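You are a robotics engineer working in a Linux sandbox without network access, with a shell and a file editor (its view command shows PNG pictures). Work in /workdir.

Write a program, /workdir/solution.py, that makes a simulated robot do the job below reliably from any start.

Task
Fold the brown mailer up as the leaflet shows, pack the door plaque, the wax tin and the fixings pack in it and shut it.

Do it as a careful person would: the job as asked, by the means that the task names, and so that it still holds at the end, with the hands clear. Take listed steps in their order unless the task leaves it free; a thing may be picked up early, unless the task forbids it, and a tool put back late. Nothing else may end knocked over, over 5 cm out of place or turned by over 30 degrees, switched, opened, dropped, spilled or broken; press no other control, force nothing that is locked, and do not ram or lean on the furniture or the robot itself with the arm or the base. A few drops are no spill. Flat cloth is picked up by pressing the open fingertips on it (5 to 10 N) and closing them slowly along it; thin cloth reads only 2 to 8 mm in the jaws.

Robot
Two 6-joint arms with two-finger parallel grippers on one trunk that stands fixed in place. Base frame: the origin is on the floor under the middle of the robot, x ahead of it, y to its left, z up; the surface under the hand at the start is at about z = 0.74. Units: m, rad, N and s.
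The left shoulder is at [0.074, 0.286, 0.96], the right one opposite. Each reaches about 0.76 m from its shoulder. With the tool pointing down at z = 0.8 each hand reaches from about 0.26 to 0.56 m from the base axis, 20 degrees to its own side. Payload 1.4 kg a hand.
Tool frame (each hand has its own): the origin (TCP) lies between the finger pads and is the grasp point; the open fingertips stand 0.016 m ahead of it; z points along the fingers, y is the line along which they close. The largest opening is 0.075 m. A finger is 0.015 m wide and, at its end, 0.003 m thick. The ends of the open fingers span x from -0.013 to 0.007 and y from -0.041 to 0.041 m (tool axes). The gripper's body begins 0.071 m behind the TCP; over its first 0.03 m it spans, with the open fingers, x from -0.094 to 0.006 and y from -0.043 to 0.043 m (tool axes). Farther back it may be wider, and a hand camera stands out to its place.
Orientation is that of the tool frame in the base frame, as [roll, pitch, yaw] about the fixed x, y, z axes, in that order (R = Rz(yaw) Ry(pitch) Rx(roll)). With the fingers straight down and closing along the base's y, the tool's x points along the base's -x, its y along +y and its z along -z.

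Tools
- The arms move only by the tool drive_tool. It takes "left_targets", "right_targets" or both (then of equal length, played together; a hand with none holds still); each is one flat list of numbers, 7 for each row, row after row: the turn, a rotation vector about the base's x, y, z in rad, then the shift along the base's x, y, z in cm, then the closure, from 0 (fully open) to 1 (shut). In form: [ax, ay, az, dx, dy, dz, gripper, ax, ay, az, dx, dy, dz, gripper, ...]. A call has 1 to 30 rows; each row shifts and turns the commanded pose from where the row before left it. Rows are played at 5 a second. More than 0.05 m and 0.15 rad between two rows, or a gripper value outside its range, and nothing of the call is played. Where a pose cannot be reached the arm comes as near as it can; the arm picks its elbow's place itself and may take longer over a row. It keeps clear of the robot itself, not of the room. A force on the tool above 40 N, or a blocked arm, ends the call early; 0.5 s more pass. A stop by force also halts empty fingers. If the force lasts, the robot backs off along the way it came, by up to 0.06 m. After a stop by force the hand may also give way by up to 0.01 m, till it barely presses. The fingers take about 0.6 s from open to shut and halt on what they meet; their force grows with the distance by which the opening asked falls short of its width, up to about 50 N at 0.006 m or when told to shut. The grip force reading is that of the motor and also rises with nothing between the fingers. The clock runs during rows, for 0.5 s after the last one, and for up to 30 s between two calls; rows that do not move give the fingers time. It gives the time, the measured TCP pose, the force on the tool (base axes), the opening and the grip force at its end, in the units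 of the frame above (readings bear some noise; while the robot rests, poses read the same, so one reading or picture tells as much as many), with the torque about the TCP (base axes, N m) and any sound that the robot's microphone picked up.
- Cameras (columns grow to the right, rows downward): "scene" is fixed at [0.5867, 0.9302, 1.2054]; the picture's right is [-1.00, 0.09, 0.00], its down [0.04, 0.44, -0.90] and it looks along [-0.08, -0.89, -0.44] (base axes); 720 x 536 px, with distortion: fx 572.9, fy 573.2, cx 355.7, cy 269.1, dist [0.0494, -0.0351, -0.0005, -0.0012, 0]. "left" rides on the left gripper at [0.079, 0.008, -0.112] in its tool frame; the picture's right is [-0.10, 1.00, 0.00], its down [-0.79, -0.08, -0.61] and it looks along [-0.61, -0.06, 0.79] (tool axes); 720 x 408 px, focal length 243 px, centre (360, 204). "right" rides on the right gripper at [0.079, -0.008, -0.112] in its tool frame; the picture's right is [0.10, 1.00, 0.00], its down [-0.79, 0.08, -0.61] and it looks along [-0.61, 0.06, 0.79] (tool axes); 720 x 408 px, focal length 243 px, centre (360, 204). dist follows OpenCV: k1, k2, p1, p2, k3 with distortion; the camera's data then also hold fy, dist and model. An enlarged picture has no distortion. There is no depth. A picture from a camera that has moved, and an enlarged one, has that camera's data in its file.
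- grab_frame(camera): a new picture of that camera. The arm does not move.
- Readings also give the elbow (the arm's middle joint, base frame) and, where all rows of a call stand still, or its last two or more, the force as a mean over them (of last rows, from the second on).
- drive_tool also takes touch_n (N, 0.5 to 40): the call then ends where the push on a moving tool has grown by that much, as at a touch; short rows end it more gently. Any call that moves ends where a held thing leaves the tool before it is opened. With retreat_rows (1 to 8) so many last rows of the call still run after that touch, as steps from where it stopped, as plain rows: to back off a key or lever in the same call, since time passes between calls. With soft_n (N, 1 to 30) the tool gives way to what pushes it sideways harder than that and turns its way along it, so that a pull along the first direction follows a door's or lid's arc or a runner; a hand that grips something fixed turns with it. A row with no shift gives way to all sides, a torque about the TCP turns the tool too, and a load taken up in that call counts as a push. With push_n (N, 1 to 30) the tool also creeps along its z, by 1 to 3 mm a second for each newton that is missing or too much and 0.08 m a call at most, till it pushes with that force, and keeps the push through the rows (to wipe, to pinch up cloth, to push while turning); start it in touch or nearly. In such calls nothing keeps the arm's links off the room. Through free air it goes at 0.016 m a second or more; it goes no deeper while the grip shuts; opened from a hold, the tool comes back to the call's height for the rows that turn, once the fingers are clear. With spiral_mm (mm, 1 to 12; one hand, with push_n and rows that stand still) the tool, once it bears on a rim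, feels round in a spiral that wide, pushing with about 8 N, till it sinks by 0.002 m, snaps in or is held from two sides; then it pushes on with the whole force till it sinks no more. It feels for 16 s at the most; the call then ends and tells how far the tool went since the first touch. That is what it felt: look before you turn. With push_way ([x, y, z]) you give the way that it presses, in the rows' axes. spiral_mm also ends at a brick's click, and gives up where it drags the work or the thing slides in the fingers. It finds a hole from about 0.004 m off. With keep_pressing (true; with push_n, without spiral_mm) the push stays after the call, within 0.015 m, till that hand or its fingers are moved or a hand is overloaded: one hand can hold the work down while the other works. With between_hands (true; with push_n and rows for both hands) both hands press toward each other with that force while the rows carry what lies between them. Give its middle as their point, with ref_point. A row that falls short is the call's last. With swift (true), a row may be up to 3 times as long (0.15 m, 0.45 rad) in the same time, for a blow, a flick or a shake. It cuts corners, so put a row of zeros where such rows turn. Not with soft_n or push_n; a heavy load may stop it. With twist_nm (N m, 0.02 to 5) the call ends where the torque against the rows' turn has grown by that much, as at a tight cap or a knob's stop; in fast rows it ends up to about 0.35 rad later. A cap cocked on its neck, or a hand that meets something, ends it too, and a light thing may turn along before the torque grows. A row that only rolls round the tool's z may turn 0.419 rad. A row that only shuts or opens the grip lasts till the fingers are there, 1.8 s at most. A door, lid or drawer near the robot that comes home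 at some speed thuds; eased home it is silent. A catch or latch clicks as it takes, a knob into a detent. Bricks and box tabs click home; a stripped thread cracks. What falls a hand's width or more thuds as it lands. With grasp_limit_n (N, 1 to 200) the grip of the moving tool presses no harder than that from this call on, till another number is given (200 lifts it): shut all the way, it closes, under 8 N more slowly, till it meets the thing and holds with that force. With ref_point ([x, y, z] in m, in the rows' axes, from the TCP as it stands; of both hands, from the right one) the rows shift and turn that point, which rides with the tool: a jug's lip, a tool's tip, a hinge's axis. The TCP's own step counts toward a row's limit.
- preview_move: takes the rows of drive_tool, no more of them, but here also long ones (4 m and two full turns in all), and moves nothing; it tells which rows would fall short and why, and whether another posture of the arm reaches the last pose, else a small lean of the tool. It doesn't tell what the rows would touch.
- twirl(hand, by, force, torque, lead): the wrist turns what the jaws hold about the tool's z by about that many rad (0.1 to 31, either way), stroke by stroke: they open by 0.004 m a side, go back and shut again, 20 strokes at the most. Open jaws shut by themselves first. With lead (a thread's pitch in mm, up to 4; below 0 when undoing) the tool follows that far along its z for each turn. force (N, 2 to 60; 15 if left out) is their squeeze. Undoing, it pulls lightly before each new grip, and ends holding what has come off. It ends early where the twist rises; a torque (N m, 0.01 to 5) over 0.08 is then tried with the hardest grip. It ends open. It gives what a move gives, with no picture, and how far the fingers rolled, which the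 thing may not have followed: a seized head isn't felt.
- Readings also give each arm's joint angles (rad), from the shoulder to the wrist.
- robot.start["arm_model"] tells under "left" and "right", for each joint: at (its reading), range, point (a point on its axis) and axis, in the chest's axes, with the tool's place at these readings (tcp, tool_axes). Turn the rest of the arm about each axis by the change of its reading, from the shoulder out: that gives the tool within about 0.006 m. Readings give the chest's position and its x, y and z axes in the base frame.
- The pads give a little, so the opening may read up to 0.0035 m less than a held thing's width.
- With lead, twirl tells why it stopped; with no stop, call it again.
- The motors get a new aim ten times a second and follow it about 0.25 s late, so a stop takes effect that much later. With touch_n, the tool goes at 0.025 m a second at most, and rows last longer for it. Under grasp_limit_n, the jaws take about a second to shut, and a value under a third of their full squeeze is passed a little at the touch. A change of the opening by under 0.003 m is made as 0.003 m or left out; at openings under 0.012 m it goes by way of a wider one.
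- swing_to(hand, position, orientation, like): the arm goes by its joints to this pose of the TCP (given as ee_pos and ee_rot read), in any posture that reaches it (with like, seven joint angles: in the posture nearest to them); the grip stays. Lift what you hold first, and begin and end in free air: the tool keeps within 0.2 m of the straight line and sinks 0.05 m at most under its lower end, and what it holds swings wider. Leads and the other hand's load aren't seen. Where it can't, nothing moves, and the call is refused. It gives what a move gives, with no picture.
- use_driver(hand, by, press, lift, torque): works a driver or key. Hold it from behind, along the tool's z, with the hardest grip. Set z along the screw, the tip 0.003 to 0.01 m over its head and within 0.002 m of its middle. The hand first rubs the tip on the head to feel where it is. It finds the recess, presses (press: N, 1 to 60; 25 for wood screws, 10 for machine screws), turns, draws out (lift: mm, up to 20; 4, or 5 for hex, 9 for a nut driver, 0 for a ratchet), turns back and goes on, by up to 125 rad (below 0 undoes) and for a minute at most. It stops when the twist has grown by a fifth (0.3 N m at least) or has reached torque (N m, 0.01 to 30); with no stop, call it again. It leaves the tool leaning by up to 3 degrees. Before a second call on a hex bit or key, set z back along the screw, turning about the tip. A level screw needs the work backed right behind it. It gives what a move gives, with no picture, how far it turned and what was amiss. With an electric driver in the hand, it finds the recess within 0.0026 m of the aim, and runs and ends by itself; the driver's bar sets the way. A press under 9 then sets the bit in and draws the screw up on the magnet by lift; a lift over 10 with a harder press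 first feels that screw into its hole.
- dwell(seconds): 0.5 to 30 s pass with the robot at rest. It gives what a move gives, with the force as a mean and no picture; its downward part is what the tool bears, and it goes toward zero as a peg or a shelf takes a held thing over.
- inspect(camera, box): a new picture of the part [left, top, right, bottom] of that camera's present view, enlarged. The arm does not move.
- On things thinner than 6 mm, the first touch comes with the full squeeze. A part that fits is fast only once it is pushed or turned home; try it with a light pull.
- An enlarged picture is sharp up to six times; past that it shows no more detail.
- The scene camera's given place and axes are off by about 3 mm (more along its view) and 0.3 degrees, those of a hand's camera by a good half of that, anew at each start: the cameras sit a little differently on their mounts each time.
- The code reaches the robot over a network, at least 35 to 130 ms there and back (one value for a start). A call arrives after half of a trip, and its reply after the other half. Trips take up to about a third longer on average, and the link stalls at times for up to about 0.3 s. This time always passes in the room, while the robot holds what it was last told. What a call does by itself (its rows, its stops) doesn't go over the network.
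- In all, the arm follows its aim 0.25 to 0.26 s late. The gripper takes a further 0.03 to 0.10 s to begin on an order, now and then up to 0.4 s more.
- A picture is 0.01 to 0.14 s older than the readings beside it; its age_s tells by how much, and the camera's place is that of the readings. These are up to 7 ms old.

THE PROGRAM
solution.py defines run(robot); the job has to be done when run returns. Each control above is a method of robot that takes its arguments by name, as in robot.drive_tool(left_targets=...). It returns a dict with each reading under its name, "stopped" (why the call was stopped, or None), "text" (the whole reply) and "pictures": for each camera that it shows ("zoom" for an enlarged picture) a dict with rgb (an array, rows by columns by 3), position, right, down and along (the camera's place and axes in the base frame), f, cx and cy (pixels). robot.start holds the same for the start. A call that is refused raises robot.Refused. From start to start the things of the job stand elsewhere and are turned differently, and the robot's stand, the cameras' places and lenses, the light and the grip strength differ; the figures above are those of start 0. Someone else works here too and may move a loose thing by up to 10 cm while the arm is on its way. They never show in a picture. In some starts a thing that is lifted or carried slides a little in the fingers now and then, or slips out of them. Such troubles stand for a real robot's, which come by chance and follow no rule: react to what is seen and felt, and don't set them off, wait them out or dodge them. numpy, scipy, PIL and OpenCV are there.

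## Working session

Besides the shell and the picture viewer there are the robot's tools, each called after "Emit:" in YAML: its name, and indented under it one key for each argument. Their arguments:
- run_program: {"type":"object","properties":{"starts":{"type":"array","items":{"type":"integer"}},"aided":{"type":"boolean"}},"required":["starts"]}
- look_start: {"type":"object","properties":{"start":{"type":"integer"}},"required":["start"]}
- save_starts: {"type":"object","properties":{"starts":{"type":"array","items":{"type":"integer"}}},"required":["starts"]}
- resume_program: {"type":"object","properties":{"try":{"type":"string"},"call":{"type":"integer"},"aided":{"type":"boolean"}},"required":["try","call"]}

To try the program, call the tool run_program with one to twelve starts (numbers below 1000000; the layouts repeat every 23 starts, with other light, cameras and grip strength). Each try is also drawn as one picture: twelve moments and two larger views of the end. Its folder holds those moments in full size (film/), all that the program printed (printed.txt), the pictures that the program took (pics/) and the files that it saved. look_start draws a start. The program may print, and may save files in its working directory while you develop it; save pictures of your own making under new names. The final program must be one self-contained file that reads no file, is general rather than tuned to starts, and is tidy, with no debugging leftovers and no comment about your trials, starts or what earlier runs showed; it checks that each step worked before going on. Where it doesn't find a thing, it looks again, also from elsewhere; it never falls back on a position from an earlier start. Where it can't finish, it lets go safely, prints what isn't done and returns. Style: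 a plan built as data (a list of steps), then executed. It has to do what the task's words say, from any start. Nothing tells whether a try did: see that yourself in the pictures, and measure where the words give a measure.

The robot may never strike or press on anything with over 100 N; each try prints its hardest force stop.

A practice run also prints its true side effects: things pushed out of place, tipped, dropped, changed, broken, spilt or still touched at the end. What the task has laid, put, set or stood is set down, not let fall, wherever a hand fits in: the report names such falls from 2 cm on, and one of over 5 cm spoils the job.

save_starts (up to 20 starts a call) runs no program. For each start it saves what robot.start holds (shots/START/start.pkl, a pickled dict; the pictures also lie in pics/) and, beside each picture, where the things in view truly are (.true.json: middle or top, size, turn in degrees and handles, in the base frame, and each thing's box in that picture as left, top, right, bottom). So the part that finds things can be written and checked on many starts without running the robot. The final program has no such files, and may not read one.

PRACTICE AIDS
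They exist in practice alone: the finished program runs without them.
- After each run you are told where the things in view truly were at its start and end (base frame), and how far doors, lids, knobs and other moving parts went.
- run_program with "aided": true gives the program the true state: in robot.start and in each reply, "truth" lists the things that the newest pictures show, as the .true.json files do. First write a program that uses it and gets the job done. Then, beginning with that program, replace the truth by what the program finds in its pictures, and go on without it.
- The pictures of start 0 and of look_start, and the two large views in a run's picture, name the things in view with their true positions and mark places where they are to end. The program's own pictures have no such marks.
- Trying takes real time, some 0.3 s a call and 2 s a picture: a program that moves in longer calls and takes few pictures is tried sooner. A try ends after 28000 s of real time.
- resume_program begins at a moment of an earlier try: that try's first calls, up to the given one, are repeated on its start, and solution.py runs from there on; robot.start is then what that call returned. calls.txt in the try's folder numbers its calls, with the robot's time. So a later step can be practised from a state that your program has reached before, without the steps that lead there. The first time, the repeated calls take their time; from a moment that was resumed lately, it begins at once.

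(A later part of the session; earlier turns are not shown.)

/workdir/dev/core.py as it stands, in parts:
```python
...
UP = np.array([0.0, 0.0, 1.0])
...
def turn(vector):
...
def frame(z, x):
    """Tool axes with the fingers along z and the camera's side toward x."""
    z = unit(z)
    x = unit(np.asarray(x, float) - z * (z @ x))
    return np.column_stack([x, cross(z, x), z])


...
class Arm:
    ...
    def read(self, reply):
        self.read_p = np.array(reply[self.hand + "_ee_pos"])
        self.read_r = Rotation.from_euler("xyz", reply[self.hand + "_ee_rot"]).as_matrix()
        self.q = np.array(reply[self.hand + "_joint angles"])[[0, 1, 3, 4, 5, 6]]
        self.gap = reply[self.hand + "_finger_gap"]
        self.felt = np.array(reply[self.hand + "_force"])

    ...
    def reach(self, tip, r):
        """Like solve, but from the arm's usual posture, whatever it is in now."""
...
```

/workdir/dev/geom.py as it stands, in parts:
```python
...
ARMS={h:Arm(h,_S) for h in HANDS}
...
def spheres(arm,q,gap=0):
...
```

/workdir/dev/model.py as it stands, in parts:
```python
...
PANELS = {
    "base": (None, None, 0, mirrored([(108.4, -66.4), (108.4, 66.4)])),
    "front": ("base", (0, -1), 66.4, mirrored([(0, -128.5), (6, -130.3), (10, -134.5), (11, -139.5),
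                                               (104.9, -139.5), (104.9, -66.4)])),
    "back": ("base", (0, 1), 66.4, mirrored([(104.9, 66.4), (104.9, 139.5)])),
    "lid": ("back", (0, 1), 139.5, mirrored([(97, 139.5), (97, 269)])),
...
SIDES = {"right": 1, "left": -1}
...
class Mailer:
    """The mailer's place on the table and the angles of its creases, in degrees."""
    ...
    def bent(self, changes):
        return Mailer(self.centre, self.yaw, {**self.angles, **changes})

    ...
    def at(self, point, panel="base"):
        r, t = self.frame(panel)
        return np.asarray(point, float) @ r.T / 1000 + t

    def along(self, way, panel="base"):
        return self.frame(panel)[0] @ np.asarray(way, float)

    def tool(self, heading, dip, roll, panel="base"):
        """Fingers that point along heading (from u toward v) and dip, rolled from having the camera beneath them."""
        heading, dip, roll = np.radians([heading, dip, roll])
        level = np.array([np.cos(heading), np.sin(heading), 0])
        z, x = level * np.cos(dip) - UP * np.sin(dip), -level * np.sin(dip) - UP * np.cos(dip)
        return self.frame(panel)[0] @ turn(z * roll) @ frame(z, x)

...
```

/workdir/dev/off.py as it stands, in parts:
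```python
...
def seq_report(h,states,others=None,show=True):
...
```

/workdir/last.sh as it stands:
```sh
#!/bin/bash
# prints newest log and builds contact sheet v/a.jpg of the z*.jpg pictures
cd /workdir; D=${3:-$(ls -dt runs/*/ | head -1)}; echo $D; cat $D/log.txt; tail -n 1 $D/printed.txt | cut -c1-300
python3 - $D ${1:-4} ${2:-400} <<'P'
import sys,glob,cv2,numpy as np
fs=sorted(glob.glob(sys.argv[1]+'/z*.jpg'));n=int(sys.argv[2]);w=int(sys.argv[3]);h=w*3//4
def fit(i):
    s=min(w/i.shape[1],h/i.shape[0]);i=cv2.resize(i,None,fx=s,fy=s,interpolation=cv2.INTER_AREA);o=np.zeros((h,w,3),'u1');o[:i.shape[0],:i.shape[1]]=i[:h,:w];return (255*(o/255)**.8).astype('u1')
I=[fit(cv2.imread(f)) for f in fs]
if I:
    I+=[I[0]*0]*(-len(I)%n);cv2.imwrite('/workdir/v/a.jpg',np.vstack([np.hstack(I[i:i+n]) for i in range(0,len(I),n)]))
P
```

Emit:
resume_program:
  try: "059_start20"
  call: 286
  aided: true

```text
start 20: the program ran to its end; ended at 651 s after 32 calls; force stops 0; side effects: mailer left side is still touched; mailer left inner is still touched; picture: runs/072_start20/film.png
truly, at the start (base frame, m): brown mailer middle [0.36, 0.133, 0.741], turned -57.0 degrees; door plaque middle [0.31, -0.181, 0.765], turned -156.0 degrees; brown mailer inside top [0.363, 0.135, 0.743], turned -57.0 degrees; wax tin middle [0.338, -0.256, 0.765], turned -159.0 degrees; fixings pack middle [0.367, -0.33, 0.765], turned -164.0 degrees; order board middle [0.338, -0.256, 0.748], turned -159.0 degrees; brown mailer front wall middle [0.273, 0.077, 0.741], turned to 0.0 degrees (shut 90.0, open 0.0); brown mailer right front ear middle [0.348, -0.036, 0.741], turned to -0.0 degrees (shut 90.0, open 0.0); brown mailer left front ear middle [0.201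, 0.19, 0.741], turned to -0.0 degrees (shut 90.0, open 0.0); brown mailer right outer wall middle [0.439, 0.011, 0.741], turned to 0.0 degrees (shut 90.0, open 0.0); brown mailer right inner wall middle [0.482, -0.055, 0.741], turned to 0.0 degrees (shut 90.0, open 0.0); brown mailer right wall top middle [0.461, -0.022, 0.741], turned to 0.0 degrees (shut 90.0, open 0.0); brown mailer left outer wall middle [0.28, 0.254, 0.741], turned to 0.0 degrees (shut 90.0, open 0.0); brown mailer back wall middle [0.446, 0.189, 0.741], turned to -0.0 degrees (shut 90.0, open 0.0); brown mailer left wall top middle [0.258, 0.288, 0.741], turned to 0.0 degrees (shut 90.0, open 0.0); brown mailer right back ear middle [0.519, 0.075, 0.741], turned to 0.0 degrees (shut 90.0, open 0.0)
truly, at the end (base frame, m): brown mailer middle [0.393, 0.149, 0.745], turned -91.0 degrees; door plaque middle [0.31, -0.181, 0.765], turned -156.0 degrees; brown mailer inside top [0.397, 0.149, 0.746], turned -91.0 degrees; wax tin middle [0.338, -0.256, 0.765], turned -159.0 degrees; fixings pack middle [0.367, -0.33, 0.765], turned -164.0 degrees; brown mailer left outer wall middle [0.394, 0.257, 0.782], turned to 89.7 degrees (shut 90.0, open 0.0); brown mailer left inner wall middle [0.394, 0.251, 0.783], turned to 98.1 degrees (shut 90.0, open 0.0); brown mailer left front ear middle [0.357, 0.255, 0.781], turned to 89.6 degrees (shut 90.0, open 0.0); brown mailer left wall top middle [0.394, 0.254, 0.819], turned to 82.2 degrees (shut 90.0, open 0.0); brown mailer left back ear middle [0.431, 0.254, 0.781], turned to 89.6 degrees (shut 90.0, open 0.0); brown mailer front wall middle [0.326, 0.15, 0.781], turned to 88.5 degrees (shut 90.0, open 0.0); brown mailer back wall middle [0.46,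 0.148, 0.781], turned to 88.5 degrees (shut 90.0, open 0.0); brown mailer left lid wing middle [0.463, 0.272, 0.884], turned to 0.0 degrees (shut 90.0, open 0.0); brown mailer lid middle [0.461, 0.148, 0.883], turned to 1.3 degrees (shut 90.0, open 0.0); brown mailer right inner wall middle [0.392, 0.048, 0.782], turned to 98.8 degrees (shut 90.0, open 0.0); brown mailer right front ear middle [0.354, 0.044, 0.78], turned to 89.6 degrees (shut 90.0, open 0.0)
truly, parts that move: brown mailer front wall turns from 90 (shut) to 0 (open) degrees: 0 at the start, 0 to 88.5 on the way, 88.5 at the end; brown mailer right front ear turns from 90 (shut) to 0 (open) degrees: -0 at the start, -0 to 89.6 on the way, 89.6 at the end; brown mailer left front ear turns from 90 (shut) to 0 (open) degrees: -0 at the start, -0 to 89.9 on the way, 89.6 at the end; brown mailer right outer wall turns from 90 (shut) to 0 (open) degrees: 0 at the start, 0 to 90 on the way, 89.7 at the end; brown mailer right inner wall turns from 90 (shut) to 0 (open) degrees: 0 at the start, 0 to 110.4 on the way, 98.8 at the end; brown mailer right wall top turns from 90 (shut) to 0 (open) degrees: 0 at the start, 0 to 98.1 on the way, 80.6 at the end; brown mailer left outer wall turns from 90 (shut) to 0 (open) degrees: 0 at the start, 0 to 90.3 on the way, 89.7 at the end; brown mailer back wall turns from 90 (shut) to 0 (open) degrees: -0 at the start, -0 to 88.5 on the way, 88.5 at the end
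```

```bash
cd /workdir && ./last.sh 2 600 | sed 's/RFE.*RO=/RO=/; s/LFE.*LO=/LO=/'
```

```text
runs/072_start20/
FROM 059_start20/state286.pkl
#289 t590 shut L[-106,-3,25] e[2,-7,-3] F[1,0,4] gap8.4/58N | front=86 back=85 RO=37 RT=1 RI=1 LO=90 LT=70 LI=110 | 394,146,-91.1  
   !#291 heard: click, click ['heard'] None
#292 t595 palm L[-105,-2,11] e[3,-6,-2] F[0,0,17] gap9.5/4N | front=86 back=86 RO=36 RT=1 RI=1 LO=90 LT=83 LI=98 | 394,146,-91.1  
#295 t600 free R[44,-74,100] e[0,2,-3] F[0,0,0] gap37.8/0N | front=87 back=86 lid=2 RO=36 RT=1 LO=90 LT=83 LI=98 | 393,147,-90.8 tilt1 
SAVED 295
#298 t612 upright R[131,9,114] e[-6,-1,2] F[1,-1,1] gap55.6/0N | front=87 back=87 RO=90 RT=3 RI=3 LO=90 LT=83 LI=98 | 394,148,-90.8 tilt1 
#299 t615 82 R[88,-1,76] e[-5,-4,-7] F[1,-1,3] gap55.6/0N | front=87 back=87 RO=89 RT=84 RI=12 LO=90 LT=83 LI=98 | 394,153,-90.3 tilt1 
#300 t617 32 R[97,9,33] e[-7,2,4] F[-2,1,2] gap31.9/1N | front=87 back=87 RO=89 RT=98 RI=56 LO=90 LT=83 LI=98 | 394,155,-89.7 tilt1 
#302 t621 shut R[104,9,35] e[-12,4,7] F[0,0,2] gap15.7/46N | front=87 back=87 RO=89 RT=78 RI=93 LO=90 LT=83 LI=98 | 395,157,-89.2  
#305 t627 palm R[103,6,14] e[-10,1,1] F[0,1,12] gap18.4/6N | front=87 back=87 RO=89 RT=77 RI=94 LO=90 LT=82 LI=98 | 395,155,-89.2 tilt1 
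#306 t629 palm R[103,7,14] e[-10,1,1] F[0,0,11] gap18.4/6N | front=87 back=87 RO=89 RT=76 RI=95 LO=90 LT=82 LI=98 | 395,155,-89.5 tilt1 
#307 t632 palm R[103,6,14] e[-10,1,1] F[-1,0,11] gap18.4/6N | front=87 back=87 RO=89 RT=76 RI=95 LO=90 LT=82 LI=98 | 395,155,-89.5 tilt1 
#310 t636 shut R[105,10,23] e[0,-1,-5] F[-1,0,-3] gap8.4/58N | front=87 back=87 RO=90 RT=70 RI=110 LO=90 LT=82 LI=98 | 392,147,-90.8 tilt1 
   !#312 heard: click, click ['heard'] None
#313 t642 palm R[105,6,11] e[-3,-4,-2] F[-1,0,16] gap9.2/6N | front=88 back=88 RO=90 RT=81 RI=99 LO=90 LT=82 LI=98 | 393,150,-90.5 tilt1 
#315 t647 free R[108,-42,95] e[1,-2,-5] F[-2,2,-1] gap40.2/0N | front=88 back=88 RO=90 RT=81 RI=99 LO=90 LT=82 LI=98 | 393,149,-90.8  
#317 t650 end L[-106,1,18] e[-1,-5,-4] F[0,0,-1] gap8.9/31N | front=88 back=88 lid=1 RO=90 RT=81 RI=99 LO=90 LT=82 LI=98 | 393,149,-90.5  
SAVED 318
```

```bash
cd /workdir; cat dev/geom.py; cat > o4.py <<'P'
exec(open('dev/off.py').read())
a=ARMS['right']; print(a.low,a.high,a.points)
for lean_ in (0,8,15,25):
  for roll in (0,90):
    out=[]
    for r in (.17,.2,.25,.44,.47,.49,.51,.53,.55,.57):
        tip=np.array([.06+r,-.3,.76]); R=turn([0,-np.radians(lean_),0])@turn(UP*np.radians(roll))@frame(-UP,[-1,0,0])
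        q,miss=a.reach(tip,R); out.append(f"{r}:e{q[2]:.2f}"+(f"M{miss*1000:.0f}" if miss>.001 else ''))
    print(lean_,roll,*out)
P
python3 o4.py
```

```text
# offline kinematic / clearance model
import pickle,sys,re,numpy as np,cv2
exec(open('/workdir/dev/core.py').read())
np.set_printoptions(suppress=True,linewidth=200,precision=2)
_S=pickle.load(open('/workdir/shots/5/start.pkl','rb'))
ARMS={h:Arm(h,_S) for h in HANDS}
def Rz(a): return turn(UP*a)
def seg(a,b,r,n): return [(*(np.array(a)+(np.array(b)-np.array(a))*t),r) for t in np.linspace(0,1,n)]
def hand_spheres(gap):
    "x,y,z(tool frame about the tip),r in mm"
    S=[]
    for s in(-1,1):
        for h,xm in((1.2,-3.5),(6,-9),(13,-16),(22,-25),(33,-36),(44,-46),(54,-58),(64,-80),(73,-88)):
            th=np.interp(h,[0,25,67],[2.2,7,20]); r=min(th/2,8)
            for x in np.linspace(8.5-r,xm+2+r,max(3,int((6-xm)/max(2.2*r,5))+1)):
                S.append((x,s*(gap/2+th-r),-h,r))
                if h>60: S.append((x,s*(gap/2+r),-h,r))
    nf=len(S)
    for x in np.linspace(-82,-2,6):
        for y in np.linspace(-31,31,5): S.append((x,y,-92,12))
    S+=seg((-42,0,-120),(-42,0,-195),29,5)+[(-80,0,-114,14)]+seg((-10,0,-139),(75,0,-139),6,9)+[(90,0,-139,17)]
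    return np.array(S)/1000,nf
_H={}
def spheres(arm,q,gap=0):
    g=int(round(gap/5)*5)
    if g not in _H: _H[g]=hand_spheres(g)
    H,nf=_H[g]; tip,R,P,A=arm.pose(q)
    S=[np.c_[H[:,:3]@R.T+tip,H[:,3]]]
    w=tip+R@[-.042,0,-.183]; j4=w+np.cross(A[4],A[3])*np.sign(np.cross(A[4],A[3])@(P[3]-w))*.07
    el=P[2]; up=np.cross(A[3],unit(j4-el)); up*=np.sign(up[2])
    S.append(np.array(seg(w+A[4]*.045,w+A[4]*.066,.033,2)+seg(w+A[4]*.04,j4,.03,3)+seg(j4-A[3]*.012,j4+A[3]*.012,.033,2)+seg(j4,el+up*.04,.032,8)+seg(el,P[1],.04,7)))
    return np.vstack(S),nf
def dist_ss(A,B): return (np.linalg.norm(A[:,None,:3]-B[None,:,:3],axis=2)-A[:,None,3]-B[None,:,3])
def sd_box(S,lo,hi):
    d=np.maximum(np.array(lo)-S[:,:3],S[:,:3]-hi); return np.linalg.norm(np.maximum(d,0),axis=1)+np.minimum(d.max(1),0)-S[:,3]
[-2.58 -1.54  0.03 -1.54  0.03 -2.06] [3.02 2.06 3.05 1.54 3.11 2.06] [[ 0.06 -0.3   0.92]
 [ 0.08 -0.29  0.96]
 [ 0.16 -0.27  1.21]
 [ 0.39 -0.18  1.19]
 [ 0.43 -0.17  1.12]
 [ 0.39 -0.18  1.08]]
0 0 0.17:e2.58 0.2:e2.46 0.25:e2.24 0.44:e1.13 0.47:e0.81 0.49:e0.38 0.51:e0.47M15 0.53:e0.47M32 0.55:e0.21M34 0.57:e0.14M61
0 90 0.17:e2.73 0.2:e2.62 0.25:e2.41 0.44:e1.44 0.47:e1.22 0.49:e1.04 0.51:e0.81 0.53:e0.40 0.55:e0.47M14 0.57:e0.47M31
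8 0 0.17:e2.72 0.2:e2.60 0.25:e2.40 0.44:e1.41 0.47:e1.18 0.49:e0.99 0.51:e0.75 0.53:e0.24M1 0.55:e0.47M19 0.57:e0.47M35
8 90 0.17:e2.86 0.2:e2.75 0.25:e2.56 0.44:e1.66 0.47:e1.48 0.49:e1.34 0.51:e1.18 0.53:e1.00 0.55:e0.76 0.57:e0.24
15 0 0.17:e2.84 0.2:e2.73 0.25:e2.53 0.44:e1.61 0.47:e1.42 0.49:e1.28 0.51:e1.11 0.53:e0.90 0.55:e0.60 0.57:e0.52M10
15 90 0.17:e2.98 0.2:e2.88 0.25:e2.69 0.44:e1.84 0.47:e1.67 0.49:e1.55 0.51:e1.42 0.53:e1.28 0.55:e1.11 0.57:e0.90
25 0 0.17:e3.01 0.2:e2.91 0.25:e2.72 0.44:e1.87 0.47:e1.71 0.49:e1.59 0.51:e1.46 0.53:e1.32 0.55:e1.16 0.57:e0.96
25 90 0.17:e3.01M12 0.2:e3.01M3 0.25:e2.87 0.44:e2.06 0.47:e1.91 0.49:e1.81 0.51:e1.69 0.53:e1.57 0.55:e1.44 0.57:e1.30
```

```bash
cd /workdir && cat > o4.py <<'P'
exec(open('dev/off.py').read())
A={p:0. for p in PANELS}; A.update(front=88.5,back=88.5,lid=1)
for s in SIDES: A.update({s+' front ear':90,s+' back ear':90,s+' outer':90,s+' top':81,s+' inner':99})
m=Mailer((.40,.14),-90,A)
def place(u,v,w,lean,side,yaw=0): return m.at([u,v,w]),turn(m.along([0,np.radians(side),0]))@turn(UP*np.radians(yaw))@turn(m.along([np.radians(lean),0,0]))@m.tool(90,90,0)
print('PACK')
for u,gap,side in((-58,60,13),(4,60,4),(62,52,-9)):
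  for lean_ in (22,28,34):
    print(u,lean_,[seq_report('right',[(m,*place(u,0,w,lean_,side),gap,('base',))],show=False) for w in (6,50,100)], np.round(ARMS['right'].reach(*place(u,0,6,lean_,side))[0],2))
hold=lambda h,u,sl:spheres(ARMS[h],ARMS[h].reach(m.at([u,-121,0],'front'),m.tool(90-90*np.sign(sl),abs(sl),0))[0],3)[0]
HR,HL=hold('right',45,-68),hold('left',-45,77)
print('TUCK')
for dip in (20,35,48):
  st=[]
  for lid,tuck in((1,0),(3,30),(3,60),(0,90),(-3,112)):
    b=m.bent({'lid':lid,'tuck':tuck}); R=turn(m.along([np.radians(lid+tuck-1.5),0,0]))@m.tool(0,dip,0)
    st.append((b,b.at([-70,312,0],'tuck'),R,3,('tuck',)))
  print(dip); seq_report('left',st,HR)
print('WING')
for h,H in(('left',HR),('right',HL)):
 for dip in (15,30):
  sg=SIDES[h]; st=[]; R=m.tool(90+90*sg,dip,0)
  for a,(du,dv) in((0,(52,8)),(30,(45,-20)),(60,(26,-34)),(90,(3,-38)),(120,(-20,-38)),(140,(-42,-38))):
    b=m.bent({h+' wing':a,'tuck':62}); st.append((b,b.at([sg*(97+du),139.5+62,-dv-22],'lid'),R,44,(h+' wing','lid')))
  print(h,dip); seq_report(h,st,H)
P
python3 o4.py
```

```text
PACK
-58 22 [(7, 'left inner', 0), (10, 'left inner', 0), (-7, 'elbow', 0)] [0.97 1.28 0.67 0.77 1.76 0.98]
-58 28 [(7, 'left inner', 0), (10, 'left inner', 0), (18, 'elbow', 0)] [1.   1.19 0.87 0.61 1.86 0.99]
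-58 34 [(5, 'front', 0), (10, 'left inner', 0), (30, 'left top', 0)] [1.03 1.14 1.01 0.47 1.97 1.  ]
4 22 [(12, 'base', 0), (14, 'lid', 0), (14, 'tuck', 0)] [0.94 1.14 0.93 0.77 1.84 0.91]
4 28 [(11, 'base', 0), (25, 'lid', 0), (25, 'lid', 0)] [0.97 1.07 1.09 0.62 1.93 0.92]
4 34 [(7, 'front', 0), (33, 'front', 0), (36, 'lid', 0)] [1.   1.02 1.21 0.49 2.03 0.93]
62 22 [(4, 'right inner', 0), (10, 'right inner', 0), (14, 'tuck', 0)] [0.92 1.13 0.94 0.93 1.97 0.86]
62 28 [(3, 'right inner', 0), (10, 'right inner', 0), (25, 'lid', 0)] [0.95 1.06 1.11 0.78 2.05 0.86]
62 34 [(3, 'right inner', 0), (9, 'right inner', 0), (28, 'right top', 0)] [0.98 1.   1.25 0.63 2.14 0.86]
TUCK
20
    0 [-0.2  0.6  1.3  1.5  0.4 -1.8] {'joint3': -23, 'tuck': 6}
    1 [-0.2  0.2  1.9  0.9  0.3 -2. ] {'joint5': -12, 'tuck': 7}
    2 [-0.2  0.1  2.4  0.   0.2 -2. ] {'joint5': -9, 'tuck': 7}
    3 [-0.2  0.4  2.7 -1.5  0.1 -1.6] {'joint4': 7, 'tuck': 7}
    4 [-0.2  0.6  2.6 -1.5  0.1 -2. ] {'joint4': -40, 'tuck': 5}
35
    0 [-0.1  0.6  1.2  1.5  0.6 -1.7] {'joint3': -3, 'tuck': 7}
    1 [-0.1  0.1  2.   0.7  0.6 -1.8] {'tuck': 7}
    2 [-0.1 -0.1  2.6 -0.3  0.5 -1.7] {'tuck': 7}
    3 [-0.2  0.3  2.8 -1.5  0.5 -1.6] {'joint3': -8, 'tuck': 6}
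    4 [-0.2  0.5  2.7 -1.5  0.3 -2. ] {'joint3': -90, 'tuck': 3}
48
    0 [-0.   0.6  1.1  1.5  0.8 -1.6] {'joint3': 3, 'tuck': 7}
    1 [-0.  -0.   2.   0.6  0.8 -1.6] {'tuck': 7}
    2 [-0.  -0.3  2.7 -0.3  0.8 -1.6] {'tuck': 7}
    3 [-0.   0.2  2.9 -1.5  0.8 -1.6] {'joint3': -21, 'tuck': 5}
    4 [-0.1  0.4  2.9 -1.5  0.7 -1.9] {'joint3': -130, 'tuck': 8}
WING
left 15
    0 [-0.3  0.9  1.2  1.5  0.4 -2. ] {'joint3': -69, 'left wing': 0}
    1 [-0.3  0.8  1.4  1.4  0.4 -2. ] {'joint5': -70, 'left wing': 3}
    2 [-0.3  0.7  1.5  1.3  0.4 -2. ] {'joint5': -59, 'left wing': 10}
    3 [-0.2  0.7  1.5  1.3  0.4 -2. ] {'joint5': -41, 'left wing': 10, 'lid': 19}
    4 [-0.2  0.7  1.5  1.3  0.3 -2. ] {'joint5': -22, 'lid': 8, 'left wing': 9, 'tuck': 15}
    5 [-0.1  0.8  1.5  1.3  0.3 -2. ] {'joint5': -4, 'tuck': 0, 'lid': 4, 'left wing': 4}
left 30
    0 [-0.3  0.9  1.1  1.5  0.6 -2. ] {'joint3': -13, 'left wing': 0}
    1 [-0.3  0.8  1.3  1.4  0.6 -2. ] {'joint5': -10, 'left wing': 4}
    2 [-0.2  0.7  1.4  1.4  0.6 -2. ] {'joint5': 2, 'left wing': 11}
    3 [-0.2  0.7  1.5  1.3  0.6 -1.9] {'joint5': 10, 'left wing': 13, 'lid': 18}
    4 [-0.1  0.6  1.5  1.2  0.5 -1.8] {'tuck': -2, 'lid': 5, 'left wing': 6, 'joint5': 16}
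    5 [-0.1  0.6  1.6  1.1  0.5 -1.7] {'tuck': -8, 'lid': 4, 'left wing': 5}
right 15
    0 [ 0.3  0.7  1.7 -0.1  0.4 -0.7] {'right wing': 8}
    1 [ 0.3  0.6  1.8 -0.2  0.4 -0.7] {'right wing': 12}
    2 [ 0.4  0.6  1.9 -0.3  0.4 -0.6] {'right wing': 15}
    3 [ 0.4  0.6  1.9 -0.4  0.5 -0.5] {'right wing': 14, 'lid': 18}
    4 [ 0.5  0.7  1.8 -0.4  0.5 -0.5] {'lid': 9, 'right wing': 10}
    5 [ 0.5  0.7  1.8 -0.4  0.6 -0.4] {'tuck': 1, 'lid': 4, 'right wing': 5}
right 30
    0 [ 0.3  0.7  1.5  0.4  0.6 -1. ] {'right wing': 2}
    1 [ 0.4  0.6  1.6  0.3  0.6 -0.9] {'right wing': 5}
    2 [ 0.4  0.6  1.7  0.2  0.7 -0.8] {'right wing': 12}
    3 [ 0.5  0.6  1.7  0.2  0.7 -0.8] {'right wing': 13, 'lid': 18}
    4 [ 0.5  0.6  1.6  0.2  0.7 -0.7] {'tuck': -2, 'lid': 5, 'right wing': 6}
    5 [ 0.6  0.7  1.6  0.1  0.7 -0.7] {'tuck': -8, 'lid': 4, 'right wing': 5}
```

```bash
cd /workdir && ls && wc -l dev/*.py && cat b.sh last.sh
```

```text
E6.pkl
O6.pkl
S.pkl
__pycache__
an1.py
an10.py
an11.py
an12.py
an13.py
an2.py
an3.py
an4.py
an5.py
an6.py
an7.py
an8.py
an9.py
b.sh
dev
geo.py
last.sh
mk.sh
o1.py
o2.py
o3.py
o4.py
pics
rect.py
runs
shots
solution.py
start0
v
   42 dev/aid.py
   66 dev/base.py
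   39 dev/cal0.py
  379 dev/core.py
  285 dev/core_old.py
   69 dev/dbg.py
   15 dev/e1.py
    8 dev/e10.py
   21 dev/e2.py
   28 dev/e3.py
   14 dev/e4.py
   17 dev/e5.py
   14 dev/e6.py
   13 dev/e7.py
   35 dev/e8.py
   17 dev/e9.py
   35 dev/geom.py
   26 dev/kin.py
   85 dev/model.py
   89 dev/off.py
   15 dev/off2.py
  422 dev/steps.py
   20 dev/vis0.py
   13 dev/vis1.py
   22 dev/x.py
 1789 total
#!/bin/bash
cd /workdir; cat dev/core.py dev/model.py dev/steps.py dev/dbg.py dev/vis1.py dev/cal0.py dev/aid.py ${1:-dev/x.py} > solution.py; python3 -m py_compile solution.py
#!/bin/bash
# prints newest log and builds contact sheet v/a.jpg of the z*.jpg pictures
cd /workdir; D=${3:-$(ls -dt runs/*/ | head -1)}; echo $D; cat $D/log.txt; tail -n 1 $D/printed.txt | cut -c1-300
python3 - $D ${1:-4} ${2:-400} <<'P'
import sys,glob,cv2,numpy as np
fs=sorted(glob.glob(sys.argv[1]+'/z*.jpg'));n=int(sys.argv[2]);w=int(sys.argv[3]);h=w*3//4
def fit(i):
    s=min(w/i.shape[1],h/i.shape[0]);i=cv2.resize(i,None,fx=s,fy=s,interpolation=cv2.INTER_AREA);o=np.zeros((h,w,3),'u1');o[:i.shape[0],:i.shape[1]]=i[:h,:w];return (255*(o/255)**.8).astype('u1')
I=[fit(cv2.imread(f)) for f in fs]
if I:
    I+=[I[0]*0]*(-len(I)%n);cv2.imwrite('/workdir/v/a.jpg',np.vstack([np.hstack(I[i:i+n]) for i in range(0,len(I),n)]))
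P
```

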